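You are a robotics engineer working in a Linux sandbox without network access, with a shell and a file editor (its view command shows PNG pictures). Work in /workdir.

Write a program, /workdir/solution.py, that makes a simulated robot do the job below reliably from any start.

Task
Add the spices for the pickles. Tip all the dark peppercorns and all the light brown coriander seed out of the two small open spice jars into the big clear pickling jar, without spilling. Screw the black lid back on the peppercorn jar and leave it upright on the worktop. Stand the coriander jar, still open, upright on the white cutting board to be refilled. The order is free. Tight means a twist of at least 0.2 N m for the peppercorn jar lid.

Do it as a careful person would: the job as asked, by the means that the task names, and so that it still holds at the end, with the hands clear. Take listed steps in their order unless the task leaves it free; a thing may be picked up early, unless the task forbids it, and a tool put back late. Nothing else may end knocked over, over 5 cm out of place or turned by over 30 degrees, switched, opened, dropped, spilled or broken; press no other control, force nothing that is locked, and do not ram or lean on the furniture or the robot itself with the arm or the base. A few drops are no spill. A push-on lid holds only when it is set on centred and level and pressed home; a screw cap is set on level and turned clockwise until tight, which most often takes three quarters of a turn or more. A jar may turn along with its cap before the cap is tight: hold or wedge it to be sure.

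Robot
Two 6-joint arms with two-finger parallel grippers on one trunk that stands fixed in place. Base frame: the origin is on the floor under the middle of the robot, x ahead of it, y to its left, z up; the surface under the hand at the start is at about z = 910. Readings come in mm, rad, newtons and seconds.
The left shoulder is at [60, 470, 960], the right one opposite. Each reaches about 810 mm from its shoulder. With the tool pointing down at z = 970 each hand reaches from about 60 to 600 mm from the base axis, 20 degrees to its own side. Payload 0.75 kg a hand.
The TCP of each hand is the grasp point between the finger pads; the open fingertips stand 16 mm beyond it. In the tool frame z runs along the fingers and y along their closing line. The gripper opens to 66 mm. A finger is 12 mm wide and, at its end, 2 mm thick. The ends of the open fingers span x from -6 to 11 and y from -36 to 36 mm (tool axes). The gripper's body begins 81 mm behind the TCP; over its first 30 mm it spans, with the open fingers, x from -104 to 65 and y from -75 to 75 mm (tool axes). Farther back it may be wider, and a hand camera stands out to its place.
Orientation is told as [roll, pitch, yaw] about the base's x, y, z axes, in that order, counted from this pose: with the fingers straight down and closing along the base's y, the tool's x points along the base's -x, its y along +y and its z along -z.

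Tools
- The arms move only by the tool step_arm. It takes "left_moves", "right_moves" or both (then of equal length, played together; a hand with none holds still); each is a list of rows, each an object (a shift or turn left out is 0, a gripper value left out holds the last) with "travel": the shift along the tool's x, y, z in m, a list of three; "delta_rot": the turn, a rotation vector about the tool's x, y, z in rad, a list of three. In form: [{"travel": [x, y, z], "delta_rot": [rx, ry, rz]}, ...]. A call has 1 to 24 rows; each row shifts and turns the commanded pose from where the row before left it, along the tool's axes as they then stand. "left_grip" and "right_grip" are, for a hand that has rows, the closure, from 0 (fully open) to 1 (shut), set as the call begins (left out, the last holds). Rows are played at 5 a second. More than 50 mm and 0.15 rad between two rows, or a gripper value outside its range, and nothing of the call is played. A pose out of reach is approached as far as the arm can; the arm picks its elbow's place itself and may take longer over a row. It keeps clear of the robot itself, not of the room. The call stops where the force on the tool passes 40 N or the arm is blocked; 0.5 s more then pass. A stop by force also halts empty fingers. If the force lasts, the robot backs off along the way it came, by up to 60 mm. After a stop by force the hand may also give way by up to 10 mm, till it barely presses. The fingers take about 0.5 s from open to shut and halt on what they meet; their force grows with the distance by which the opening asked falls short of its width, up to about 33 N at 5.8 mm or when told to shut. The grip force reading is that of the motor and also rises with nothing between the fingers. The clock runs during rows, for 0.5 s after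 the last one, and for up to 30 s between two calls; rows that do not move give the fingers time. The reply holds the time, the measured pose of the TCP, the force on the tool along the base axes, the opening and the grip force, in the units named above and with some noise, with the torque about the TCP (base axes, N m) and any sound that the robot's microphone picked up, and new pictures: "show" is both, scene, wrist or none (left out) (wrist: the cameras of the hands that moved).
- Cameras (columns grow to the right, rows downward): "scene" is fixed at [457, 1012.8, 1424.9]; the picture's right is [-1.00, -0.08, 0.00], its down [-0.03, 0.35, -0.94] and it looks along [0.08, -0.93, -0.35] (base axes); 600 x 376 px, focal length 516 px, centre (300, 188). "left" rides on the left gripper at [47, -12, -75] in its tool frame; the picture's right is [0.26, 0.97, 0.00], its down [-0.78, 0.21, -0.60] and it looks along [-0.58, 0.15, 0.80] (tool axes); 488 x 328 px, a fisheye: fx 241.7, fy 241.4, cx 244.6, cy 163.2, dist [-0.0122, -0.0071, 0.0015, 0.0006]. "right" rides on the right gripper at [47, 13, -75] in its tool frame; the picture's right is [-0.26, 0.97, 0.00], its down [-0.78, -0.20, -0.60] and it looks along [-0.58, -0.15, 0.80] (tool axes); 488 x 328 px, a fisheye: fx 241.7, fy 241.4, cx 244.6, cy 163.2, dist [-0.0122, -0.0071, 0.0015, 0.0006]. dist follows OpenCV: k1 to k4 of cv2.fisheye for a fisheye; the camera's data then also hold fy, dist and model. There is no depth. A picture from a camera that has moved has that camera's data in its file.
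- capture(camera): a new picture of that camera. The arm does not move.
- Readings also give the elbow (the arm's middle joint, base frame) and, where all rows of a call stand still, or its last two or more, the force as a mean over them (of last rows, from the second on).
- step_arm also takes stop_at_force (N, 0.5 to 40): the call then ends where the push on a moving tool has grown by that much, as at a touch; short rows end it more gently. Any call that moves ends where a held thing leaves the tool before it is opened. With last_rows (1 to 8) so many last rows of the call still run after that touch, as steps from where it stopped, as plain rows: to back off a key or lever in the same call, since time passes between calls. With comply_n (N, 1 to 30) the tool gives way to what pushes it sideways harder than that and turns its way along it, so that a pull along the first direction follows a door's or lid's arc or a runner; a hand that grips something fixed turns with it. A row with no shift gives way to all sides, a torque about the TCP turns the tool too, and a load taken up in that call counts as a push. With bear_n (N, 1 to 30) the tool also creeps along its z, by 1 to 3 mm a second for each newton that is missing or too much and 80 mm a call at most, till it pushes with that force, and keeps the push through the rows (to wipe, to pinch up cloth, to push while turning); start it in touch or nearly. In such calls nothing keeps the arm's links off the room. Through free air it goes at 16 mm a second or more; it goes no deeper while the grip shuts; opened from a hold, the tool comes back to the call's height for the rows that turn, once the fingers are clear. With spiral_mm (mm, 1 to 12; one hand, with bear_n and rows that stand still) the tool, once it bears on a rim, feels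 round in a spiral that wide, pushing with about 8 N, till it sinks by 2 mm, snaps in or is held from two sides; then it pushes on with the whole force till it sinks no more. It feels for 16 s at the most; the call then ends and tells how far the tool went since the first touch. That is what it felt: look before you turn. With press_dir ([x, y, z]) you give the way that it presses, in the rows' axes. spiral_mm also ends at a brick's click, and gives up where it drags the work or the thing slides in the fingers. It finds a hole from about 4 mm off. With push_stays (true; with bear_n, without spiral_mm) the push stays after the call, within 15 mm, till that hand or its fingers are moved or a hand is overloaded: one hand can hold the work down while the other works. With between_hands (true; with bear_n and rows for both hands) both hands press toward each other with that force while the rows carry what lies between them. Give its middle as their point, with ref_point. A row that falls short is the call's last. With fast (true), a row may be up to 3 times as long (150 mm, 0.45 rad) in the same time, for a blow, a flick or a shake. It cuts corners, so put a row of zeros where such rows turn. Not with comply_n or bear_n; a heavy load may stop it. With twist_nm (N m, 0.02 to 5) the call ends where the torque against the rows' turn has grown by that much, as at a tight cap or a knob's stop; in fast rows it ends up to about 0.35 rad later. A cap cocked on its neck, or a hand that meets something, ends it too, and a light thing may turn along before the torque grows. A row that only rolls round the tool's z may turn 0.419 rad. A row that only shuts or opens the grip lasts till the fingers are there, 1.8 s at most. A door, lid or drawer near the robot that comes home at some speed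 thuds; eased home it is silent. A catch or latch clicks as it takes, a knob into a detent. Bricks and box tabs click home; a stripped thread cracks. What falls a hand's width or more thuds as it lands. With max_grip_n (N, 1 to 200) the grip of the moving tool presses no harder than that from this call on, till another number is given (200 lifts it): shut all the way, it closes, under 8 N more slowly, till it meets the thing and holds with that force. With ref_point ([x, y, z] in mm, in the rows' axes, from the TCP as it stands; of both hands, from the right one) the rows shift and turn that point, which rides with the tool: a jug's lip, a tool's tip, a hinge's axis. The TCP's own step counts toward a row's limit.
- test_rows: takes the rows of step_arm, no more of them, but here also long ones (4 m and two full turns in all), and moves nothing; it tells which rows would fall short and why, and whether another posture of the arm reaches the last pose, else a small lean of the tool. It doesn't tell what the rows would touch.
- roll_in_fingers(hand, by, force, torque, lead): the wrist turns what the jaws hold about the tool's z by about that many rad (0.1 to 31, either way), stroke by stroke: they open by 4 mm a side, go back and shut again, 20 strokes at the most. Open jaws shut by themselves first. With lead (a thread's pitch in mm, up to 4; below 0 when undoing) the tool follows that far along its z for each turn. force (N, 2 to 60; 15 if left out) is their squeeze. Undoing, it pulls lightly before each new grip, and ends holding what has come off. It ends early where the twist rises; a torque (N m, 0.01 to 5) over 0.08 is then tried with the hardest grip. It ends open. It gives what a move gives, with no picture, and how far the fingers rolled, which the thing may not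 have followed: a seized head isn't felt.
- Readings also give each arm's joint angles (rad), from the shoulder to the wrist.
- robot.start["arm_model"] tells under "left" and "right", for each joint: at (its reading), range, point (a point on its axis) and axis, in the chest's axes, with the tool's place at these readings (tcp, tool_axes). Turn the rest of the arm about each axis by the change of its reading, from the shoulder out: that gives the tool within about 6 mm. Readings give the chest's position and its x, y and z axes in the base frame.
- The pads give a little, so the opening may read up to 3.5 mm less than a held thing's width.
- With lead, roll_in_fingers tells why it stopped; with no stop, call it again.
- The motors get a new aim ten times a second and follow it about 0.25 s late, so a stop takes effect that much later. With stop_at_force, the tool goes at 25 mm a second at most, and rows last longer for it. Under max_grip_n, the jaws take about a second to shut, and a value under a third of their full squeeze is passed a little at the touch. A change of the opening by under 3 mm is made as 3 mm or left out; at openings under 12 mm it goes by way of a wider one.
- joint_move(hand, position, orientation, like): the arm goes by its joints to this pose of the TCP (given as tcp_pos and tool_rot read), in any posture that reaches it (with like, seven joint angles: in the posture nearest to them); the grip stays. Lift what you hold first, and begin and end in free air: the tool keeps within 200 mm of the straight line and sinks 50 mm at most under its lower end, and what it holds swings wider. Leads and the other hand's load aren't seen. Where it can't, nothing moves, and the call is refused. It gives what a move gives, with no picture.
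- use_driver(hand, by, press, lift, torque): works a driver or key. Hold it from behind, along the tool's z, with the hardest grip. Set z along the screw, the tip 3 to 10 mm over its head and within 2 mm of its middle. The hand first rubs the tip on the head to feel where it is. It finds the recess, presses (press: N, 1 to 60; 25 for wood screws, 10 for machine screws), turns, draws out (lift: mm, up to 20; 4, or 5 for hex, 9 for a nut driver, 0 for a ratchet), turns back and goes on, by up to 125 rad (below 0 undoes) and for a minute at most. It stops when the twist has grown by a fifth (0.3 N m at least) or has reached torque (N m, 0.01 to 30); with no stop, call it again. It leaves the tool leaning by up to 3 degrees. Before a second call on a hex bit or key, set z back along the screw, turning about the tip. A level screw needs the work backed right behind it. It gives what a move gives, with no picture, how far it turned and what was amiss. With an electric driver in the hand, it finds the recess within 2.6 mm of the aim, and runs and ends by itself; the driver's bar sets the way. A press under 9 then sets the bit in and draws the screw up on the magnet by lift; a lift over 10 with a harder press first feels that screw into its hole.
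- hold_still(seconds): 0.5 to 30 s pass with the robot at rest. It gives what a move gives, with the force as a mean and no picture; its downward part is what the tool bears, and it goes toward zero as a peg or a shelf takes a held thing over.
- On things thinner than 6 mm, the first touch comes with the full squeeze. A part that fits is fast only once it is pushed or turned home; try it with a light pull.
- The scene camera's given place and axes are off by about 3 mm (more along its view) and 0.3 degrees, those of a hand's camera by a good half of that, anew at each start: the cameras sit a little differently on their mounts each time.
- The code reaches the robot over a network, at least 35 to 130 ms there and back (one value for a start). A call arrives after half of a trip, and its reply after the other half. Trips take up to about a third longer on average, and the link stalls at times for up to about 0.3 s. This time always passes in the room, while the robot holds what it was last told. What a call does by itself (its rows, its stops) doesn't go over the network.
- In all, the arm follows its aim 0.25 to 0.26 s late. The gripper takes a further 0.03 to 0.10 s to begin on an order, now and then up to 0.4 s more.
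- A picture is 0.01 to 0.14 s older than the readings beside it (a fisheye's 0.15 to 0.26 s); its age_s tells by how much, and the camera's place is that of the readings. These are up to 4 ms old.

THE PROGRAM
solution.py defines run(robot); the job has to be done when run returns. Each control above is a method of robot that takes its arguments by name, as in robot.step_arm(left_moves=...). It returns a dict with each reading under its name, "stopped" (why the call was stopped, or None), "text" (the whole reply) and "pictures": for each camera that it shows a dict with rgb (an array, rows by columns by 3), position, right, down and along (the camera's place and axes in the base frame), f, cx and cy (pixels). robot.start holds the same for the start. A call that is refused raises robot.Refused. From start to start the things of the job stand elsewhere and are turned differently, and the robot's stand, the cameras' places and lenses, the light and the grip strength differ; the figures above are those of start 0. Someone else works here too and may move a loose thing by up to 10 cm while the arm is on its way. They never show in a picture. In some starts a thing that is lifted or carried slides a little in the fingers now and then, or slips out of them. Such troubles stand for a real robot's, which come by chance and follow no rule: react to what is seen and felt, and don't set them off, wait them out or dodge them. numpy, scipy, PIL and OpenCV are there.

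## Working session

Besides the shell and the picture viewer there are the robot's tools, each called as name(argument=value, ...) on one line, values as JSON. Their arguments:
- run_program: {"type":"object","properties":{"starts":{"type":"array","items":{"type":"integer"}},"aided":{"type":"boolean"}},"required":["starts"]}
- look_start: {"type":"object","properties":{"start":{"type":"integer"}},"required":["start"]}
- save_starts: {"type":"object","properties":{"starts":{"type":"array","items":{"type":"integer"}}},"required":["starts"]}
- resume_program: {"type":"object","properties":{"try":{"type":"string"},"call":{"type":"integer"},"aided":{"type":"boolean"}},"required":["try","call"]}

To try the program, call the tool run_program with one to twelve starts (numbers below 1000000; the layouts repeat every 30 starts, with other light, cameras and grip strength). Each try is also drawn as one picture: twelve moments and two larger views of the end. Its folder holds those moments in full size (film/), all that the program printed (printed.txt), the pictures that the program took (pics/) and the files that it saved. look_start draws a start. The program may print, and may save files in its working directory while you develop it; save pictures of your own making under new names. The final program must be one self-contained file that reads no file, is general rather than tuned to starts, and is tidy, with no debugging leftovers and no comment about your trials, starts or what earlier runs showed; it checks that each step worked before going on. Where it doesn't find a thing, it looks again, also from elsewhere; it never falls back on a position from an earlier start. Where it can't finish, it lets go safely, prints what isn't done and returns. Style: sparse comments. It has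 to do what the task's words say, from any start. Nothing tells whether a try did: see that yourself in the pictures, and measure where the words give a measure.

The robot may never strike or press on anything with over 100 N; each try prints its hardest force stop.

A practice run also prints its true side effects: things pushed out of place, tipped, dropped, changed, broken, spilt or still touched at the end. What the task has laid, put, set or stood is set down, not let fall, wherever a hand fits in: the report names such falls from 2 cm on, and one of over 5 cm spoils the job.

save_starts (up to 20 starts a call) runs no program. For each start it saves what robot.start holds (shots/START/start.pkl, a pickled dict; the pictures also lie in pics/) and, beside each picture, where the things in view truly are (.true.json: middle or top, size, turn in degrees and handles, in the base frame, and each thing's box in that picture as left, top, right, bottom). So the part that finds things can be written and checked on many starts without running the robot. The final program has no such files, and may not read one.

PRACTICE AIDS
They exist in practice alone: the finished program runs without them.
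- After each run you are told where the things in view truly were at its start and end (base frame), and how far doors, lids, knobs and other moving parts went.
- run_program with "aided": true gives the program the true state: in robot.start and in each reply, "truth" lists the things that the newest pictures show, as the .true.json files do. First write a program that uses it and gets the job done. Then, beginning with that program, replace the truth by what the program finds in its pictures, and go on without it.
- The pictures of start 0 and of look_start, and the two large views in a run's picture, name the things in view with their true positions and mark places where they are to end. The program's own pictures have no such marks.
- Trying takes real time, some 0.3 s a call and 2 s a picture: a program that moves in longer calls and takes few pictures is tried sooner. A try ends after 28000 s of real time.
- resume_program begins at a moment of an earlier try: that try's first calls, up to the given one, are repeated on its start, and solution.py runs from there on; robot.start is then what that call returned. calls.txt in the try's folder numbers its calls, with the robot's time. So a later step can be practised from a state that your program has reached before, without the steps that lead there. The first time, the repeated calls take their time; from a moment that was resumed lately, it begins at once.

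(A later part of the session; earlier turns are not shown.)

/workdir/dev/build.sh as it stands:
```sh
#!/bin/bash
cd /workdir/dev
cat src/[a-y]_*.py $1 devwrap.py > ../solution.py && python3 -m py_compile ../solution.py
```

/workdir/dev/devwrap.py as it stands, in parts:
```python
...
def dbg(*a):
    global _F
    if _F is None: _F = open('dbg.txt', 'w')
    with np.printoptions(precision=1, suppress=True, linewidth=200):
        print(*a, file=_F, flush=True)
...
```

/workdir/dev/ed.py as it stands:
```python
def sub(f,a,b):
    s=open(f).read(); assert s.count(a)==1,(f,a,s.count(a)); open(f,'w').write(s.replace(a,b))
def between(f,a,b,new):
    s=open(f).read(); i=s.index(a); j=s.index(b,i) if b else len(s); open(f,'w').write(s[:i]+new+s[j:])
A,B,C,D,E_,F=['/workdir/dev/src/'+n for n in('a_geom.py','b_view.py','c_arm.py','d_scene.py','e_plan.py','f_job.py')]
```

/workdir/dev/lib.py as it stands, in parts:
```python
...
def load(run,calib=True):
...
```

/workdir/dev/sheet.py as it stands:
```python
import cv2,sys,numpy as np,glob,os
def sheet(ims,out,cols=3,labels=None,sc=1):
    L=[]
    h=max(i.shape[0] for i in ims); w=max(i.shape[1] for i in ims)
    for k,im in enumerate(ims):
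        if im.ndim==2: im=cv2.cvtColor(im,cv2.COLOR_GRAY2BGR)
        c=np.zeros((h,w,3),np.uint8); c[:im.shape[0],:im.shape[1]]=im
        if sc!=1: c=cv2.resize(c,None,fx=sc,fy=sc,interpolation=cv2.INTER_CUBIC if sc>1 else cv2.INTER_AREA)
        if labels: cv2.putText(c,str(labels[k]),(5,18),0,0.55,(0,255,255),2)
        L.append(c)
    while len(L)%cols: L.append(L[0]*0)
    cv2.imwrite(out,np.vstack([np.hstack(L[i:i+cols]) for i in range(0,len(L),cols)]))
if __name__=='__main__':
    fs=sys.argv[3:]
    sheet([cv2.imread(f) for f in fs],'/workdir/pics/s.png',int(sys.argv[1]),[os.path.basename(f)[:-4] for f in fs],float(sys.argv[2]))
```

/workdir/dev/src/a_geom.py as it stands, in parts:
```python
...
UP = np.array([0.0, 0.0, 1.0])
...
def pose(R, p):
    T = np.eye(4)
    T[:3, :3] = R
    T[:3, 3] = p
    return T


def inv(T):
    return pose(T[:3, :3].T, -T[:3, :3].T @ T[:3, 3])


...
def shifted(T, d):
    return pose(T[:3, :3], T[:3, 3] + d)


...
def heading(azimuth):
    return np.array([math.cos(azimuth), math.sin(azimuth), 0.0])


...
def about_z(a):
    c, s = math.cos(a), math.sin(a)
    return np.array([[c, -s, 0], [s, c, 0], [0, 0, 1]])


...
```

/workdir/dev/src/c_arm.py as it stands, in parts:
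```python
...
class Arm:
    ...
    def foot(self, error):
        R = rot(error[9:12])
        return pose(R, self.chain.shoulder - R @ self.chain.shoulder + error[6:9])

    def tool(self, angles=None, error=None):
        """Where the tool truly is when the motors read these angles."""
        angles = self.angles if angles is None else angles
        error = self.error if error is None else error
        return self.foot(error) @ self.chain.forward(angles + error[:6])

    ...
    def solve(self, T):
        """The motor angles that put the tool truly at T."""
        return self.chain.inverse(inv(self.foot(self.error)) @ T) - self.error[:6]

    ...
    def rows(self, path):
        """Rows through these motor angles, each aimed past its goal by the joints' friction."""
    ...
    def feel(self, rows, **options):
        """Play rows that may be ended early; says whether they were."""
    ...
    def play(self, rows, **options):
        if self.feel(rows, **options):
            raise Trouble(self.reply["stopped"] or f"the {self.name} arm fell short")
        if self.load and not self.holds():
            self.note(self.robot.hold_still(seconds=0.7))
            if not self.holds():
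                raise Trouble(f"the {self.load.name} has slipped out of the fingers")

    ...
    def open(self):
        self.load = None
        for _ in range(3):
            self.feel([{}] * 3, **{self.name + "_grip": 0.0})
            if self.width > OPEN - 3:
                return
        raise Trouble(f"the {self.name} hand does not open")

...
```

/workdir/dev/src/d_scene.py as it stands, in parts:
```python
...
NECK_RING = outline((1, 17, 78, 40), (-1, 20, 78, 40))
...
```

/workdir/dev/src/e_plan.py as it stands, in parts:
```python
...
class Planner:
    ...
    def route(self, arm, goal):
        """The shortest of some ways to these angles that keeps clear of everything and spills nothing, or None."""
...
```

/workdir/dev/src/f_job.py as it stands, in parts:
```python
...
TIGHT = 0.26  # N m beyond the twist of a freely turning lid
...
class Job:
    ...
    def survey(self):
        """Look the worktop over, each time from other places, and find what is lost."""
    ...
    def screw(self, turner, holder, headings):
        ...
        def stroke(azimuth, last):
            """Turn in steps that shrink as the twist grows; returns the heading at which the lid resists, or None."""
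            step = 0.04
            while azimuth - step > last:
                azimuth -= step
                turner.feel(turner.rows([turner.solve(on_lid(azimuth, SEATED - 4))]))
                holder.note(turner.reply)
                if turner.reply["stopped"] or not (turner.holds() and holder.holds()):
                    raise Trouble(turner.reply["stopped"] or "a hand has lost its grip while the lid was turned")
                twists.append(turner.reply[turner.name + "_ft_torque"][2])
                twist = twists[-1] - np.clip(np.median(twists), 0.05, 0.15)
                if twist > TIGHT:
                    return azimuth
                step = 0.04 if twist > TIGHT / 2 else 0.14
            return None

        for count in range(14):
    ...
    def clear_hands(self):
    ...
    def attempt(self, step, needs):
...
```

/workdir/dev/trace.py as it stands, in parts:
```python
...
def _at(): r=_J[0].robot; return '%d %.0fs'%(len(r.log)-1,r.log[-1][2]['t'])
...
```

run_program(starts=[14,26,18,60,62,63,67,68,71,73,77,85], aided=true)

```text
start 14: the program ran to its end; ended at 590 s after 315 calls; force stops 0; side effects: none; picture: runs/026_start14/film.png
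truly, at the start (base frame, mm): peppercorn jar middle [387.0, 239.0, 956.0], turned 91.0 degrees; pickling jar middle [489.0, 118.0, 1005.0], turned 104.0 degrees; coriander jar middle [476.0, -170.0, 956.0], turned -111.0 degrees; cutting board top [699.0, -310.0, 920.0], turned -90.0 degrees; peppercorn jar lid middle [380.0, 170.0, 917.0], turned -90.0 degrees; pickling cucumber middle [610.0, -287.0, 934.0], turned -132.0 degrees; top drawer middle [509.0, 478.0, 784.0], slid to 0.0 (shut 0.0, open 475.0); jar lid middle [650.0, 390.0, 916.0], turned -90.0 degrees
truly, at the end (base frame, mm): peppercorn jar middle [326.0, 64.0, 956.0], turned 91.0 degrees; pickling jar middle [489.0, 118.0, 1005.0], turned 104.0 degrees; coriander jar middle [634.0, -415.0, 966.0], turned -103.0 degrees; cutting board top [699.0, -310.0, 920.0], turned -90.0 degrees; pickling cucumber middle [610.0, -287.0, 934.0], turned -132.0 degrees; jar lid middle [650.0, 390.0, 916.0], turned -90.0 degrees; peppercorn jar lid middle [326.0, 64.0, 999.0], turned 96.0 degrees
truly, parts that move: top drawer slides from 0 (shut) to 475 (open) mm: 0 at the start, 0 to 0 on the way, 0 at the end; kitchen scale tare button slides from 0 (shut) to 2 (open) mm: -0 at the start, -0 to -0 on the way, -0 at the end; second drawer slides from 0 (shut) to 475 (open) mm: 0 at the start, 0 to 0 on the way, 0 at the end
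Trouble: the coriander jar has slipped out of the fingers
All done.

start 26: the program ran to its end; ended at 515 s after 279 calls; force stops 0; side effects: none; picture: runs/026_start26/film.png
truly, at the start (base frame, mm): peppercorn jar middle [316.0, 126.0, 956.0], turned 77.0 degrees; pickling jar middle [451.0, -8.0, 1005.0], turned 97.0 degrees; coriander jar middle [378.0, -310.0, 956.0], turned -160.0 degrees; cutting board top [649.0, -460.0, 920.0], turned -90.0 degrees; pickling cucumber middle [560.0, -437.0, 934.0], turned -132.0 degrees; pickling cucumber middle [536.0, -339.0, 935.0], turned -112.0 degrees; kitchen scale tare button middle [574.0, 465.0, 929.0], slid to -0.0 (shut 0.0, open 2.0); pickling cucumber middle [567.0, -355.0, 934.0], turned -113.0 degrees; coriander jar lid middle [305.0, -180.0, 917.0], turned -90.0 degrees; cutting board middle [649.0, -479.0, 915.0], turned -89.0 degrees; pickling cucumber middle [661.0, -461.0, 935.0], turned -174.0 degrees; pickling cucumber middle [659.0, -413.0, 936.0], turned 173.0 degrees; kitchen scale middle [660.0, 520.0, 919.0], turned -90.0 degrees; pickling cucumber middle [673.0, -375.0, 936.0], turned 166.0 degrees; jar lid middle [600.0, 240.0, 916.0], turned -90.0 degrees
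truly, at the end (base frame, mm): peppercorn jar middle [277.0, 123.0, 956.0], turned 76.0 degrees; pickling jar middle [451.0, -8.0, 1005.0], turned 97.0 degrees; coriander jar middle [615.0, -564.0, 966.0], turned -159.0 degrees; cutting board top [649.0, -460.0, 920.0], turned -90.0 degrees; pickling cucumber middle [560.0, -437.0, 934.0], turned -132.0 degrees; pickling cucumber middle [536.0, -339.0, 935.0], turned -112.0 degrees; pickling cucumber middle [567.0, -355.0, 934.0], turned -113.0 degrees; coriander jar lid middle [305.0, -180.0, 917.0], turned -90.0 degrees; peppercorn jar lid middle [277.0, 123.0, 999.0], turned -16.0 degrees; cutting board middle [649.0, -479.0, 915.0], turned -89.0 degrees; pickling cucumber middle [661.0, -461.0, 935.0], turned -174.0 degrees; pickling cucumber middle [659.0, -413.0, 936.0], turned 173.0 degrees; pickling cucumber middle [673.0, -375.0, 936.0], turned 166.0 degrees
truly, parts that move: kitchen scale tare button slides from 0 (shut) to 2 (open) mm: -0 at the start, -0 to -0 on the way, -0 at the end; top drawer slides from 0 (shut) to 475 (open) mm: 0 at the start, 0 to 0 on the way, 0 at the end; browning dial turns from 0 (shut) to 250 (open) degrees: 0 at the start, 0 to 0 on the way, 0 at the end; cancel button slides from 0 (shut) to 2 (open) mm: -0 at the start, -0 to -0 on the way, -0 at the end; second drawer slides from 0 (shut) to 475 (open) mm: 0 at the start, 0 to 0 on the way, 0 at the end
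All done.

start 18: the program ran to its end; ended at 640 s after 320 calls; force stops 0; side effects: none; picture: runs/026_start18/film.png
truly, at the start (base frame, mm): peppercorn jar middle [532.0, 250.0, 956.0], turned 163.0 degrees; pickling jar middle [530.0, 38.0, 1005.0], turned -1.0 degrees; coriander jar middle [429.0, -213.0, 956.0], turned -76.0 degrees; cutting board top [749.0, -360.0, 920.0], turned -90.0 degrees; peppercorn jar lid middle [430.0, 120.0, 917.0], turned -90.0 degrees; pickling cucumber middle [660.0, -337.0, 934.0], turned -132.0 degrees
truly, at the end (base frame, mm): peppercorn jar middle [376.0, 229.0, 956.0], turned -16.0 degrees; pickling jar middle [530.0, 38.0, 1005.0], turned -1.0 degrees; coriander jar middle [701.0, -465.0, 966.0], turned -83.0 degrees; cutting board top [749.0, -360.0, 920.0], turned -90.0 degrees; peppercorn jar lid middle [376.0, 229.0, 999.0], turned -59.0 degrees; pickling cucumber middle [660.0, -337.0, 934.0], turned -132.0 degrees
truly, parts that move: kitchen scale tare button slides from 0 (shut) to 2 (open) mm: -0 at the start, -0 to -0 on the way, -0 at the end; browning dial turns from 0 (shut) to 250 (open) degrees: 0 at the start, 0 to 0 on the way, 0 at the end; cancel button slides from 0 (shut) to 2 (open) mm: -0 at the start, -0 to -0 on the way, -0 at the end; top drawer slides from 0 (shut) to 475 (open) mm: 0 at the start, 0 to 0 on the way, 0 at the end
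Trouble: stopped in row 7 (left hand): the held thing left the tool; the commanded pose is now the measured one
Trouble: the peppercorn jar has fallen over
All done.

start 60: the program ran to its end; ended at 524 s after 294 calls; force stops 0; side effects: none; picture: runs/026_start60/film.png
truly, at the start (base frame, mm): peppercorn jar middle [492.0, 271.0, 956.0], turned 98.0 degrees; pickling jar middle [494.0, 95.0, 1005.0], turned -160.0 degrees; coriander jar middle [398.0, -175.0, 956.0], turned -99.0 degrees; peppercorn jar lid middle [380.0, 170.0, 917.0], turned -90.0 degrees; pickling cucumber middle [610.0, -287.0, 934.0], turned -132.0 degrees; top drawer middle [509.0, 478.0, 784.0], slid to 0.0 (shut 0.0, open 475.0); jar lid middle [650.0, 390.0, 916.0], turned -90.0 degrees
truly, at the end (base frame, mm): peppercorn jar middle [298.0, 110.0, 956.0], turned 68.0 degrees; pickling jar middle [494.0, 95.0, 1005.0], turned -160.0 degrees; coriander jar middle [634.0, -415.0, 966.0], turned -133.0 degrees; cutting board top [699.0, -310.0, 920.0], turned -90.0 degrees; peppercorn jar lid middle [298.0, 110.0, 999.0], turned 179.0 degrees; pickling cucumber middle [610.0, -287.0, 934.0], turned -132.0 degrees; jar lid middle [650.0, 390.0, 916.0], turned -90.0 degrees
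truly, parts that move: top drawer slides from 0 (shut) to 475 (open) mm: 0 at the start, 0 to 0 on the way, 0 at the end; kitchen scale tare button slides from 0 (shut) to 2 (open) mm: -0 at the start, -0 to -0 on the way, -0 at the end; second drawer slides from 0 (shut) to 475 (open) mm: 0 at the start, 0 to 0 on the way, 0 at the end
All done.

start 62: the program ran to its end; ended at 572 s after 293 calls; force stops 0; side effects: none; picture: runs/026_start62/film.png
truly, at the start (base frame, mm): peppercorn jar middle [428.0, 315.0, 956.0], turned 157.0 degrees; pickling jar middle [504.0, 76.0, 1005.0], turned 25.0 degrees; coriander jar middle [366.0, -132.0, 956.0], turned -22.0 degrees; cutting board top [699.0, -310.0, 920.0], turned -90.0 degrees; peppercorn jar lid middle [380.0, 170.0, 917.0], turned -90.0 degrees; pickling cucumber middle [610.0, -287.0, 934.0], turned -132.0 degrees; top drawer middle [509.0, 478.0, 784.0], slid to 0.0 (shut 0.0, open 475.0); jar lid middle [650.0, 390.0, 916.0], turned -90.0 degrees
truly, at the end (base frame, mm): peppercorn jar middle [327.0, 101.0, 956.0], turned 82.0 degrees; pickling jar middle [504.0, 76.0, 1005.0], turned 25.0 degrees; coriander jar middle [646.0, -414.0, 966.0], turned -63.0 degrees; cutting board top [699.0, -310.0, 920.0], turned -90.0 degrees; peppercorn jar lid middle [327.0, 101.0, 999.0], turned -160.0 degrees; pickling cucumber middle [610.0, -287.0, 934.0], turned -132.0 degrees; jar lid middle [650.0, 390.0, 916.0], turned -90.0 degrees
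truly, parts that move: top drawer slides from 0 (shut) to 475 (open) mm: 0 at the start, 0 to 0 on the way, 0 at the end; kitchen scale tare button slides from 0 (shut) to 2 (open) mm: -0 at the start, -0 to -0 on the way, -0 at the end; browning dial turns from 0 (shut) to 250 (open) degrees: 0 at the start, 0 to 0 on the way, 0 at the end
Trouble: the coriander jar has slipped out of the fingers
All done.

start 63: the program ran to its end; ended at 483 s after 262 calls; force stops 0; side effects: none; picture: runs/026_start63/film.png
truly, at the start (base frame, mm): peppercorn jar middle [410.0, 227.0, 956.0], turned 93.0 degrees; pickling jar middle [472.0, 14.0, 1005.0], turned 79.0 degrees; coriander jar middle [465.0, -210.0, 956.0], turned 103.0 degrees; cutting board top [699.0, -360.0, 920.0], turned -90.0 degrees; pickling cucumber middle [610.0, -337.0, 934.0], turned -132.0 degrees; kitchen scale tare button middle [624.0, 565.0, 929.0], slid to -0.0 (shut 0.0, open 2.0); pickling cucumber middle [586.0, -239.0, 935.0], turned -112.0 degrees; top drawer middle [509.0, 428.0, 784.0], slid to 0.0 (shut 0.0, open 475.0); peppercorn jar lid middle [380.0, 120.0, 917.0], turned -90.0 degrees; pickling cucumber middle [617.0, -255.0, 934.0], turned -113.0 degrees; jar lid middle [650.0, 340.0, 916.0], turned -90.0 degrees
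truly, at the end (base frame, mm): peppercorn jar middle [309.0, 213.0, 956.0], turned 31.0 degrees; pickling jar middle [472.0, 14.0, 1005.0], turned 80.0 degrees; coriander jar middle [657.0, -462.0, 966.0], turned 91.0 degrees; cutting board top [699.0, -360.0, 920.0], turned -90.0 degrees; peppercorn jar lid middle [309.0, 213.0, 999.0], turned 11.0 degrees; pickling cucumber middle [610.0, -337.0, 934.0], turned -132.0 degrees; pickling cucumber middle [586.0, -239.0, 935.0], turned -112.0 degrees; top drawer middle [509.0, 428.0, 784.0], slid to 0.0 (shut 0.0, open 475.0); pickling cucumber middle [617.0, -255.0, 934.0], turned -113.0 degrees; jar lid middle [650.0, 340.0, 916.0], turned -90.0 degrees
truly, parts that move: kitchen scale tare button slides from 0 (shut) to 2 (open) mm: -0 at the start, -0 to -0 on the way, -0 at the end; top drawer slides from 0 (shut) to 475 (open) mm: 0 at the start, 0 to 0 on the way, 0 at the end; browning dial turns from 0 (shut) to 250 (open) degrees: 0 at the start, 0 to 0 on the way, 0 at the end; cancel button slides from 0 (shut) to 2 (open) mm: -0 at the start, -0 to -0 on the way, -0 at the end; second drawer slides from 0 (shut) to 475 (open) mm: 0 at the start, 0 to 0 on the way, 0 at the end
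All done.

start 67: the program ran to its end; ended at 449 s after 235 calls; force stops 0; side effects: none; picture: runs/026_start67/film.png
truly, at the start (base frame, mm): peppercorn jar middle [464.0, 227.0, 956.0], turned 138.0 degrees; pickling jar middle [468.0, 33.0, 1005.0], turned 85.0 degrees; coriander jar middle [441.0, -121.0, 956.0], turned 159.0 degrees; cutting board top [699.0, -310.0, 920.0], turned -90.0 degrees; peppercorn jar lid middle [380.0, 170.0, 917.0], turned -90.0 degrees; pickling cucumber middle [610.0, -287.0, 934.0], turned -132.0 degrees; top drawer middle [509.0, 478.0, 784.0], slid to 0.0 (shut 0.0, open 475.0); jar lid middle [650.0, 390.0, 916.0], turned -90.0 degrees
truly, at the end (base frame, mm): peppercorn jar middle [317.0, 228.0, 956.0], turned 129.0 degrees; pickling jar middle [468.0, 33.0, 1005.0], turned 85.0 degrees; coriander jar middle [650.0, -414.0, 966.0], turned 132.0 degrees; cutting board top [699.0, -310.0, 920.0], turned -90.0 degrees; peppercorn jar lid middle [317.0, 228.0, 999.0], turned -37.0 degrees; pickling cucumber middle [610.0, -287.0, 934.0], turned -132.0 degrees; kitchen scale tare button middle [624.0, 615.0, 929.0], slid to -0.0 (shut 0.0, open 2.0); jar lid middle [650.0, 390.0, 916.0], turned -90.0 degrees
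truly, parts that move: top drawer slides from 0 (shut) to 475 (open) mm: 0 at the start, 0 to 0 on the way, 0 at the end; kitchen scale tare button slides from 0 (shut) to 2 (open) mm: -0 at the start, -0 to -0 on the way, -0 at the end; browning dial turns from 0 (shut) to 250 (open) degrees: 0 at the start, 0 to 0 on the way, 0 at the end; second drawer slides from 0 (shut) to 475 (open) mm: 0 at the start, 0 to 0 on the way, 0 at the end
All done.

start 68: the program ran to its end; ended at 471 s after 241 calls; force stops 0; side effects: none; picture: runs/026_start68/film.png
truly, at the start (base frame, mm): peppercorn jar middle [435.0, 218.0, 956.0], turned -70.0 degrees; pickling jar middle [420.0, 54.0, 1005.0], turned -177.0 degrees; coriander jar middle [377.0, -95.0, 956.0], turned 158.0 degrees; peppercorn jar lid middle [330.0, 220.0, 917.0], turned -90.0 degrees; jar lid middle [600.0, 440.0, 916.0], turned -90.0 degrees; kitchen scale tare button middle [574.0, 665.0, 929.0], slid to -0.0 (shut 0.0, open 2.0); pickling cucumber middle [560.0, -237.0, 934.0], turned -132.0 degrees
truly, at the end (base frame, mm): peppercorn jar middle [257.0, 115.0, 956.0], turned -66.0 degrees; pickling jar middle [420.0, 54.0, 1005.0], turned -177.0 degrees; coriander jar middle [593.0, -358.0, 966.0], turned 129.0 degrees; jar lid middle [600.0, 440.0, 916.0], turned -90.0 degrees; peppercorn jar lid middle [257.0, 115.0, 999.0], turned 122.0 degrees; pickling cucumber middle [560.0, -237.0, 934.0], turned -132.0 degrees
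truly, parts that move: kitchen scale tare button slides from 0 (shut) to 2 (open) mm: -0 at the start, -0 to -0 on the way, -0 at the end; wall cupboard light button slides from 0 (shut) to 2 (open) mm: -0 at the start, -0 to -0 on the way, -0 at the end; top drawer slides from 0 (shut) to 475 (open) mm: 0 at the start, 0 to 0 on the way, 0 at the end; second drawer slides from 0 (shut) to 475 (open) mm: 0 at the start, 0 to 0 on the way, 0 at the end
All done.

start 71: the program ran to its end; ended at 504 s after 261 calls; force stops 0; side effects: none; picture: runs/026_start71/film.png
truly, at the start (base frame, mm): peppercorn jar middle [399.0, 165.0, 956.0], turned -6.0 degrees; pickling jar middle [417.0, -16.0, 1005.0], turned 6.0 degrees; coriander jar middle [402.0, -236.0, 956.0], turned 133.0 degrees; cutting board top [649.0, -360.0, 920.0], turned -90.0 degrees; pickling cucumber middle [560.0, -337.0, 934.0], turned -132.0 degrees; kitchen scale tare button middle [574.0, 565.0, 929.0], slid to -0.0 (shut 0.0, open 2.0); pickling cucumber middle [536.0, -239.0, 935.0], turned -112.0 degrees; jar lid middle [600.0, 340.0, 916.0], turned -90.0 degrees; pickling cucumber middle [567.0, -255.0, 934.0], turned -113.0 degrees; peppercorn jar lid middle [330.0, 120.0, 917.0], turned -90.0 degrees; cutting board middle [649.0, -379.0, 915.0], turned -89.0 degrees; pickling cucumber middle [661.0, -361.0, 935.0], turned -174.0 degrees
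truly, at the end (base frame, mm): peppercorn jar middle [249.0, 107.0, 956.0], turned -16.0 degrees; pickling jar middle [417.0, -16.0, 1005.0], turned 6.0 degrees; coriander jar middle [606.0, -465.0, 966.0], turned 123.0 degrees; cutting board top [649.0, -360.0, 920.0], turned -90.0 degrees; pickling cucumber middle [560.0, -337.0, 934.0], turned -132.0 degrees; pickling cucumber middle [536.0, -239.0, 935.0], turned -112.0 degrees; peppercorn jar lid middle [249.0, 107.0, 999.0], turned -53.0 degrees; jar lid middle [600.0, 340.0, 916.0], turned -90.0 degrees; pickling cucumber middle [567.0, -255.0, 934.0], turned -113.0 degrees; cutting board middle [649.0, -379.0, 915.0], turned -89.0 degrees; pickling cucumber middle [661.0, -361.0, 935.0], turned -174.0 degrees; pickling cucumber middle [659.0, -313.0, 936.0], turned 173.0 degrees
truly, parts that move: kitchen scale tare button slides from 0 (shut) to 2 (open) mm: -0 at the start, -0 to -0 on the way, -0 at the end; top drawer slides from 0 (shut) to 475 (open) mm: 0 at the start, 0 to 0 on the way, 0 at the end; browning dial turns from 0 (shut) to 250 (open) degrees: 0 at the start, 0 to 0 on the way, 0 at the end; cancel button slides from 0 (shut) to 2 (open) mm: -0 at the start, -0 to -0 on the way, -0 at the end; second drawer slides from 0 (shut) to 475 (open) mm: 0 at the start, 0 to 0 on the way, 0 at the end
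All done.

start 73: the program ran to its end; ended at 475 s after 234 calls; force stops 0; side effects: none; picture: runs/026_start73/film.png
truly, at the start (base frame, mm): peppercorn jar middle [465.0, 179.0, 956.0], turned -11.0 degrees; pickling jar middle [454.0, 17.0, 1005.0], turned -10.0 degrees; coriander jar middle [350.0, -199.0, 956.0], turned 31.0 degrees; cutting board top [649.0, -360.0, 920.0], turned -90.0 degrees; kitchen scale tare button middle [574.0, 565.0, 929.0], slid to -0.0 (shut 0.0, open 2.0); pickling cucumber middle [560.0, -337.0, 934.0], turned -132.0 degrees; pickling cucumber middle [536.0, -239.0, 935.0], turned -112.0 degrees; jar lid middle [600.0, 340.0, 916.0], turned -90.0 degrees; pickling cucumber middle [567.0, -255.0, 934.0], turned -113.0 degrees; peppercorn jar lid middle [330.0, 120.0, 917.0], turned -90.0 degrees; cutting board middle [649.0, -379.0, 915.0], turned -89.0 degrees; pickling cucumber middle [661.0, -361.0, 935.0], turned -174.0 degrees
truly, at the end (base frame, mm): peppercorn jar middle [248.0, 98.0, 956.0], turned -38.0 degrees; pickling jar middle [454.0, 17.0, 1005.0], turned -10.0 degrees; coriander jar middle [600.0, -465.0, 966.0], turned 37.0 degrees; cutting board top [649.0, -360.0, 920.0], turned -90.0 degrees; pickling cucumber middle [560.0, -337.0, 934.0], turned -132.0 degrees; pickling cucumber middle [536.0, -239.0, 935.0], turned -112.0 degrees; pickling cucumber middle [567.0, -255.0, 934.0], turned -113.0 degrees; jar lid middle [600.0, 340.0, 916.0], turned -90.0 degrees; peppercorn jar lid middle [248.0, 98.0, 999.0], turned -63.0 degrees; cutting board middle [649.0, -379.0, 915.0], turned -89.0 degrees; pickling cucumber middle [661.0, -361.0, 935.0], turned -174.0 degrees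; pickling cucumber middle [659.0, -313.0, 936.0], turned 173.0 degrees
truly, parts that move: kitchen scale tare button slides from 0 (shut) to 2 (open) mm: -0 at the start, -0 to -0 on the way, -0 at the end; top drawer slides from 0 (shut) to 475 (open) mm: 0 at the start, 0 to 0 on the way, 0 at the end; browning dial turns from 0 (shut) to 250 (open) degrees: 0 at the start, 0 to 0 on the way, 0 at the end; cancel button slides from 0 (shut) to 2 (open) mm: -0 at the start, -0 to -0 on the way, -0 at the end; second drawer slides from 0 (shut) to 475 (open) mm: 0 at the start, 0 to 0 on the way, 0 at the end
All done.

start 77: the program ran to its end; ended at 453 s after 239 calls; force stops 0; side effects: none; picture: runs/026_start77/film.png
truly, at the start (base frame, mm): peppercorn jar middle [385.0, 232.0, 956.0], turned 14.0 degrees; pickling jar middle [460.0, 0.0, 1005.0], turned 87.0 degrees; coriander jar middle [407.0, -206.0, 956.0], turned -150.0 degrees; cutting board top [699.0, -310.0, 920.0], turned -90.0 degrees; peppercorn jar lid middle [380.0, 170.0, 917.0], turned -90.0 degrees; pickling cucumber middle [610.0, -287.0, 934.0], turned -132.0 degrees; top drawer middle [509.0, 478.0, 784.0], slid to 0.0 (shut 0.0, open 475.0); jar lid middle [650.0, 390.0, 916.0], turned -90.0 degrees
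truly, at the end (base frame, mm): peppercorn jar middle [317.0, 113.0, 956.0], turned 27.0 degrees; pickling jar middle [460.0, 0.0, 1005.0], turned 87.0 degrees; coriander jar middle [646.0, -415.0, 966.0], turned -172.0 degrees; cutting board top [699.0, -310.0, 920.0], turned -90.0 degrees; peppercorn jar lid middle [317.0, 113.0, 999.0], turned -78.0 degrees; pickling cucumber middle [610.0, -287.0, 934.0], turned -132.0 degrees; jar lid middle [650.0, 390.0, 916.0], turned -90.0 degrees
truly, parts that move: top drawer slides from 0 (shut) to 475 (open) mm: 0 at the start, 0 to 0 on the way, 0 at the end; kitchen scale tare button slides from 0 (shut) to 2 (open) mm: -0 at the start, -0 to -0 on the way, -0 at the end; second drawer slides from 0 (shut) to 475 (open) mm: 0 at the start, 0 to 0 on the way, 0 at the end
All done.

start 85: the program ran to its end; ended at 516 s after 275 calls; force stops 0; side effects: none; picture: runs/026_start85/film.png
truly, at the start (base frame, mm): peppercorn jar middle [434.0, 288.0, 956.0], turned 169.0 degrees; pickling jar middle [505.0, 40.0, 1005.0], turned 71.0 degrees; coriander jar middle [415.0, -228.0, 956.0], turned -26.0 degrees; cutting board top [699.0, -360.0, 920.0], turned -90.0 degrees; pickling cucumber middle [610.0, -337.0, 934.0], turned -132.0 degrees; pickling cucumber middle [586.0, -239.0, 935.0], turned -112.0 degrees; top drawer middle [509.0, 428.0, 784.0], slid to 0.0 (shut 0.0, open 475.0); peppercorn jar lid middle [380.0, 120.0, 917.0], turned -90.0 degrees; jar lid middle [650.0, 340.0, 916.0], turned -90.0 degrees; pickling cucumber middle [617.0, -255.0, 934.0], turned -113.0 degrees
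truly, at the end (base frame, mm): peppercorn jar middle [316.0, 66.0, 956.0], turned 144.0 degrees; pickling jar middle [505.0, 40.0, 1005.0], turned 71.0 degrees; coriander jar middle [650.0, -464.0, 966.0], turned -39.0 degrees; cutting board top [699.0, -360.0, 920.0], turned -90.0 degrees; pickling cucumber middle [610.0, -337.0, 934.0], turned -132.0 degrees; pickling cucumber middle [586.0, -239.0, 935.0], turned -112.0 degrees; top drawer middle [509.0, 428.0, 784.0], slid to 0.0 (shut 0.0, open 475.0); peppercorn jar lid middle [316.0, 66.0, 999.0], turned -21.0 degrees; pickling cucumber middle [617.0, -255.0, 934.0], turned -113.0 degrees; jar lid middle [650.0, 340.0, 916.0], turned -90.0 degrees
truly, parts that move: top drawer slides from 0 (shut) to 475 (open) mm: 0 at the start, 0 to 0 on the way, 0 at the end; kitchen scale tare button slides from 0 (shut) to 2 (open) mm: -0 at the start, -0 to -0 on the way, -0 at the end; browning dial turns from 0 (shut) to 250 (open) degrees: 0 at the start, 0 to 0 on the way, 0 at the end; cancel button slides from 0 (shut) to 2 (open) mm: -0 at the start, -0 to -0 on the way, -0 at the end; second drawer slides from 0 (shut) to 475 (open) mm: 0 at the start, 0 to 0 on the way, 0 at the end
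All done.
```

```bash
cd /workdir/dev && export OMP_NUM_THREADS=1; grep -h seeds ../runs/02[56]*/dbg.txt | awk '{printf "%s ",$4}'; echo; for s in 14 62 18; do grep -B4 -A8 -m1 PRINT ../runs/026_start$s/dbg.txt | grep -v -E "settled|inspect|park" | sed 's/  */ /g' | cut -c1-110; echo; done; python3 capsum.py 026_start{14,26,60,67,77} 2>&1 | grep -v PRINT | cut -c1-170
cat > t66.py <<'E'
import pickle,sys,glob,cv2,numpy as np
from sheet import sheet
ims=[]
for d in sorted(glob.glob('/workdir/runs/%s*'%sys.argv[1]))[:int(sys.argv[2])]:
    L=pickle.load(open(d+'/log.pkl','rb'))
    for l in open(d+'/dbg.txt'):
        if 'seeds' in l:
            c=int(l.split()[0]); k=[i for i in range(c) if L[i][2].get('pictures')][-1]
            im=list(L[k][2]['pictures'].values())[0]['rgb'][:230,130:360,2::-1]; im=(255*(im/255.)**.7).astype(np.uint8).copy(); cv2.putText(im,d.split('start')[1],(2,220),0,.6,(0,255,255),2); ims.append(im)
    del L
sheet(ims,'/workdir/pics/s.png',6)
E
python3 t66.py 026 9
```

```text
0.00 0.00 0.00 0.00 0.00 0.00 0.00 0.00 0.00 0.00 0.00 0.00 0.00 0.02 0.00 0.00 0.00 0.01 0.00 0.00 0.00 0.04 0.00 0.02 0.00 0.00 0.00 0.01 0.00 0.00 0.00 0.00 0.00 0.00 0.00 0.01 0.00 0.02 0.00 0.00 0.00 0.00 0.00 0.00 0.00 0.00 0.00 0.02 
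91 218s glance coriander jar [-0.6 2.9 0. ] err [1.3 8. ]
95 223s glance coriander jar [-0.3 3. 0. ] err [1.6 8.1]
98 227s PRINT Trouble: the coriander jar has slipped out of the fingers
100 229s > release left
100 229s > release right
111 255s search coriander jar 3 112 0.31 [325.9 63. 910. ] err [3.9 8. ] 
111 255s > stand_on_board
111 255s > take right coriander jar 

45 125s glance coriander jar [ 1. -0.3 0. ] err [-1.9 -1.8]
49 130s glance coriander jar [ 0.9 -0.4 0. ] err [-2. -1.9]
52 135s PRINT Trouble: the coriander jar has slipped out of the fingers
54 137s > release left
54 137s > release right
65 163s search coriander jar 3 112 0.36 [ 369.3 -121.5 910. ] err [-0.7 0.5] 
65 163s > empty coriander jar
65 163s > take right coriander jar 

107 236s search pickling jar 1 6 0.25 [536.5 39.3 910. ] err [6.5 1.3] 
107 236s search pickling jar 1 110 0.25 [536.5 39.3 910. ] err [6.5 1.3] 
108 239s FEEL left stopped in row 7 (left hand): the held thing left the tool; the commanded pose is now the [
108 239s PRINT Trouble: stopped in row 7 (left hand): the held thing left the tool; the commanded pose is now 
110 241s > release left
113 249s > release right
120 264s search peppercorn jar 3 112 0.11 [446.8 241.3 910. ] err [-64.2 -69.7] tilt 90
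120 264s search peppercorn jar 3 112 0.35 [531.8 266.9 934. ] LYING err [-1. -3.1] tilt 90
120 264s PRINT Trouble: the peppercorn jar has fallen over

== 026_start14
  233  14 13 11 7 13 14 9 3 13 13 4 |open hw45 rel192 z1001 t1 jt1
    4 1 3 2 2 11 8 10 10 12 10 4 10 9 9 6 2 9 7 |open hw45 rel44 z1000 t0 jt0
    0 2 12 21 31 38 |open hw45 rel13 z999 t0 jt0
    31 25 33 25 34 46 |open hw44 rel5 z999 t1 jt1 END w 65.9 f 0 hw 44.5 hf 22
== 026_start26
  191  2 6 4 5 4 5 9 9 5 7 5 |open hw47 rel166 z1002 t0 jt0
    11 6 7 8 7 7 8 7 8 9 6 8 9 9 12 8 8 9 11 8 9 9 5 |open hw47 rel348 z1000 t1 jt1
    7 13 7 7 7 7 8 3 12 23 26 33 35 |open hw47 rel269 z999 t1 jt1
    40 |open hw47 rel268 z999 t0 jt0 END w 65.9 f 0 hw 46.8 hf 32
== 026_start60
  198  5 9 10 12 7 10 9 7 9 10 4 |open hw46 rel14 z1002 t0 jt0
    9 1 3 9 2 5 -1 6 7 10 8 3 8 6 9 9 8 9 8 11 12 7 7 |open hw46 rel196 z1000 t1 jt1
    5 3 1 3 8 3 3 6 6 24 26 25 32 34 36 |open hw46 rel112 z999 t0 jt0
    35 |open hw46 rel111 z999 t0 jt0 END w 65.9 f 0 hw 45.6 hf 24
== 026_start67
  172  6 8 5 5 6 5 2 5 5 6 5 |open hw46 rel8 z1001 t0 jt0
    15 2 4 3 9 4 8 10 6 8 7 9 10 4 9 6 6 7 9 9 16 28 33 |open hw46 rel195 z999 t0 jt0
    33 |open hw46 rel194 z999 t0 jt0 END w 65.9 f 0 hw 45.9 hf 30
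== 026_start77
  171  4 2 6 6 1 4 7 13 9 13 3 |open hw46 rel74 z1001 t0 jt0
    5 1 5 9 6 6 3 2 5 4 5 6 6 5 7 8 5 2 7 7 11 26 28 31 32 38 |open hw46 rel256 z999 t0 jt0
    36 |open hw46 rel255 z999 t0 jt0 END w 66.0 f 0 hw 46.3 hf 32
```

View /workdir/pics/s.png

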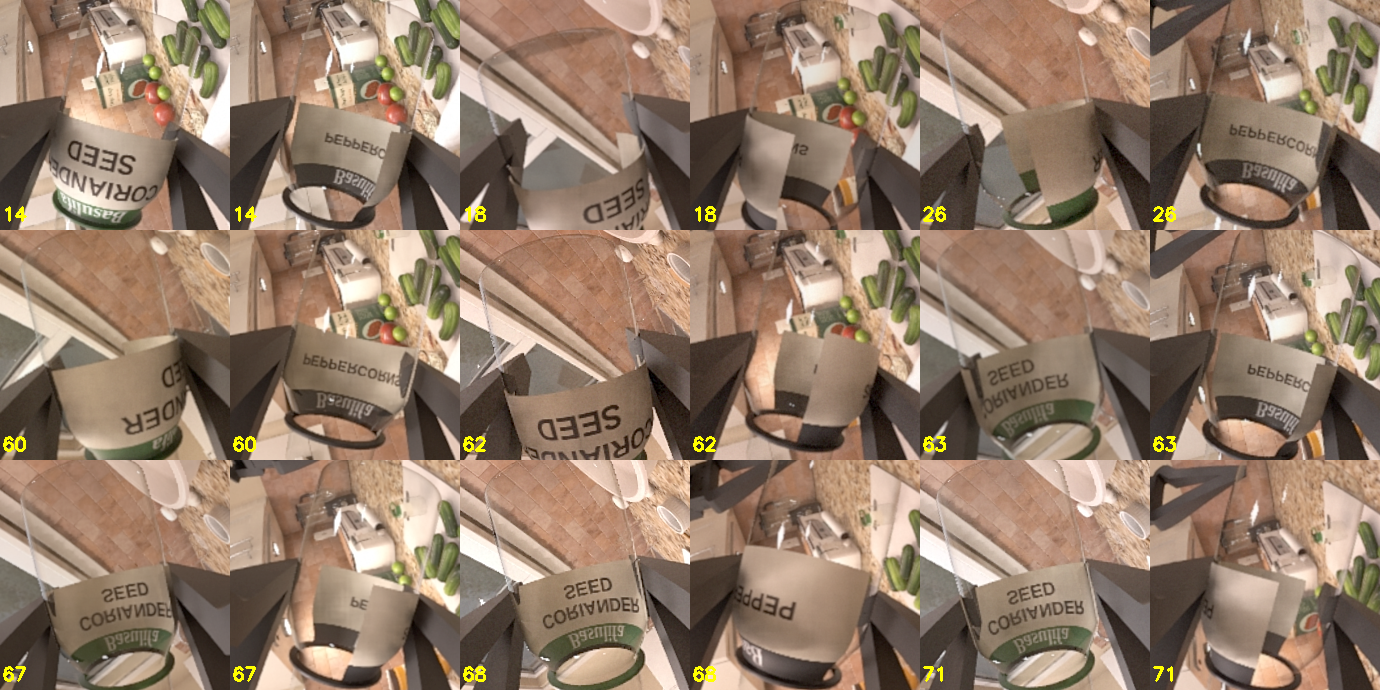

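```bash
cd /workdir/dev && cat mode_cap.py; cat slips.py | head -20; python3 slips.py 025 026 2>&1 | head -30 | cut -c1-160
```

```text
LIMIT=420
def _do(self):
    self.pepper.full=False
    self.attempt(self.cap, [self.capped, self.pepper, self.lid])
    self.clear_hands()
Job.do=_do
import pickle,glob,sys,numpy as np
for d in sorted(sum([glob.glob(f'/workdir/runs/{p}*/') for p in sys.argv[1:]],[])):
    L=pickle.load(open(d+'log.pkl','rb')); out=[]
    for h in('left','right'):
        on=None
        for i,(n,k,r) in enumerate(L):
            w,f=r[h+'_gripper_width'],r[h+'_finger_force']
            if k.get(h+'_grip')==1 and w>30: on=(i,r['t'],r[h+'_tcp_pos'],w); continue
            if on and k.get(h+'_grip')==0:
                if r['t']-on[1]>0 and zmax-on[2][2]>28: out.append((on[1],'%s%d:%.0fs'%(h[0],on[3],r['t']-on[1])))
                on=None
            zmax=r[h+'_tcp_pos'][2] if not on or i==on[0]+1 else max(zmax,r[h+'_tcp_pos'][2])
            if on and (f<8 or w<on[3]-7 or 'left the tool' in (r['stopped'] or '')):
                p=L[i-1][2]
                out.append((on[1],'\n   SLIP %s call %d w0 %.1f held %.1f-%.1fs dz %.0f-%.0f rows %d w %.1f f %.0f %s %s\n  '%(h,i,on[3],p['t']-on[1],r['t']-on[1],p[h+'_tcp_pos'][2]-on[2][2],r[h+'_tcp_pos'][2]-on[2][2],len(k.get(h+'_moves',[])),w,f,(r['stopped'] or '')[:17],[l for l in r['text'].split('\n') if l.startswith('heard')]))); on=None
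    print(d.split('/')[-2],*[o[1] for o in sorted(out)])
025_start12 r44:70s 
   SLIP left call 108 w0 45.8 held 7.2-9.2s dz 37-107 rows 19 w 0.0 f 26 stopped in row 4  []
   
   SLIP left call 137 w0 45.8 held 6.9-9.3s dz 38-145 rows 18 w 0.0 f 26 stopped in row 6  []
   l45:14s l45:89s l39:12s l45:18s 
   SLIP left call 336 w0 38.9 held 0.0-1.4s dz 0-35 rows 4 w 39.7 f 0  []
  
025_start14 l45:64s r44:20s 
   SLIP left call 130 w0 45.9 held 7.2-9.5s dz 40-217 rows 16 w 0.0 f 16 stopped in row 5  []
   l45:60s l39:17s 
   SLIP left call 278 w0 39.5 held 154.1-156.1s dz 60-164 rows 8 w 0.0 f 17 stopped in row 5  []
  
025_start15 r45:67s l45:70s l38:38s
025_start18 r44:26s r44:58s r46:73s l45:98s l39:20s l39:26s
025_start20 r45:67s l45:78s l38:31s
025_start21 r45:71s l45:73s l39:43s
025_start22 r45:72s l46:71s l38:14s l38:48s
025_start23 r45:17s l44:62s r45:14s l44:88s l39:12s l39:33s
025_start24 r45:65s l45:69s l38:42s
025_start26 r45:71s l44:92s r45:42s r46:44s r46:40s r46:39s r46:37s r46:42s r45:38s r45:42s
025_start29 r44:73s l46:67s l39:33s
025_start5 r45:68s l44:58s l38:39s
026_start14 l46:62s 
   SLIP right call 97 w0 45.0 held 0.0-1.4s dz 0-33 rows 4 w 37.1 f 5  []
   r45:22s l45:61s l39:17s l39:33s
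026_start18 r45:73s 
   SLIP left call 108 w0 46.1 held 6.7-9.2s dz 38-216 rows 24 w 0.0 f 19 stopped in row 7  ['heard: thud']
   l45:13s l45:92s l39:20s l39:32s
026_start26 r46:72s l45:66s l39:17s l39:37s
026_start60 r46:74s l45:64s l39:10s l39:42s
```

```bash
cd /workdir/dev && cat > /tmp/e6.py <<'E'
import sys; sys.path.insert(0,'/workdir/dev')
from ed import *
sub(F,'''            """Turn in steps that shrink as the twist grows; returns the heading at which the lid resists, or None."""
            step = 0.04
''','''            """Turn in steps that shrink as the twist grows; returns the heading at which the lid is tight, or None."""
            step, tight = 0.04, 0
''')
sub(F,'''                if twist > TIGHT:
                    return azimuth
                step = 0.04 if twist > TIGHT / 2 else 0.14
            return None
''','''                tight += twist > TIGHT
                if tight == 3:
                    break
                step = 0.04 if twist > TIGHT / 2 else 0.14
            return azimuth if tight > 1 else None
''')
E
python3 /tmp/e6.py; cat > mode_cap.py <<'E'


LIMIT=620
_S={}
_seat=Job.seat
def seat(self,turner,holder,azimuth):
    rng=_S['rng']
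    if _S['drop']:
        _S['drop']=False
        T=pose(about_z(azimuth),self.pepper.foot+140*UP+22*heading(azimuth))@inv(turner.held); path=self.plan.route(turner,turner.solve(T))
        k=int(len(path)*rng.uniform(.15,.8)); turner.play(turner.rows(path[:k])); dbg(_at(),'DROP at',turner.tool()[:3,3],'jar',self.pepper.foot)
        turner.feel(turner.rows(path[k:k+2]),**{turner.name+'_grip':0.4-0.15}); turner.play([{}]*2,**{turner.name+'_grip':1.})
    _S['off']=rng.uniform(3,6)*heading(rng.uniform(0,6.3))*(_S['n']==0); dz=rng.uniform(-4,5)*(_S['n']==0); _S['n']+=1
    turner.held=shifted(turner.held,[0,0,-dz]); dbg(_at(),'OFF',_S['off']@about_z(azimuth),dz)
    return _seat(self,turner,holder,azimuth)
Job.seat=seat
_pin2=pinpoint
def pinpoint(view,foot,marks,spans,pull=0.):
    f,s=_pin2(view,foot,marks,spans,pull)
    return (f+_S['off'] if marks is NECK_RING else foot if pull and _S.get('n')==1 else f),s
def _do(self):
    self.survey(); _S.update(rng=np.random.default_rng(int(self.pepper.foot[0]*10)),n=0); _S['drop']=_S['rng'].random()<.7
    self.pepper.full=False
    ok=self.attempt(self.cap, [self.capped, self.pepper, self.lid])
    self.clear_hands(); return [] if ok else ['cap']
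Job.do=_do
E
./build.sh "trace.py mode_cap.py"
```

```text
(no output)
```

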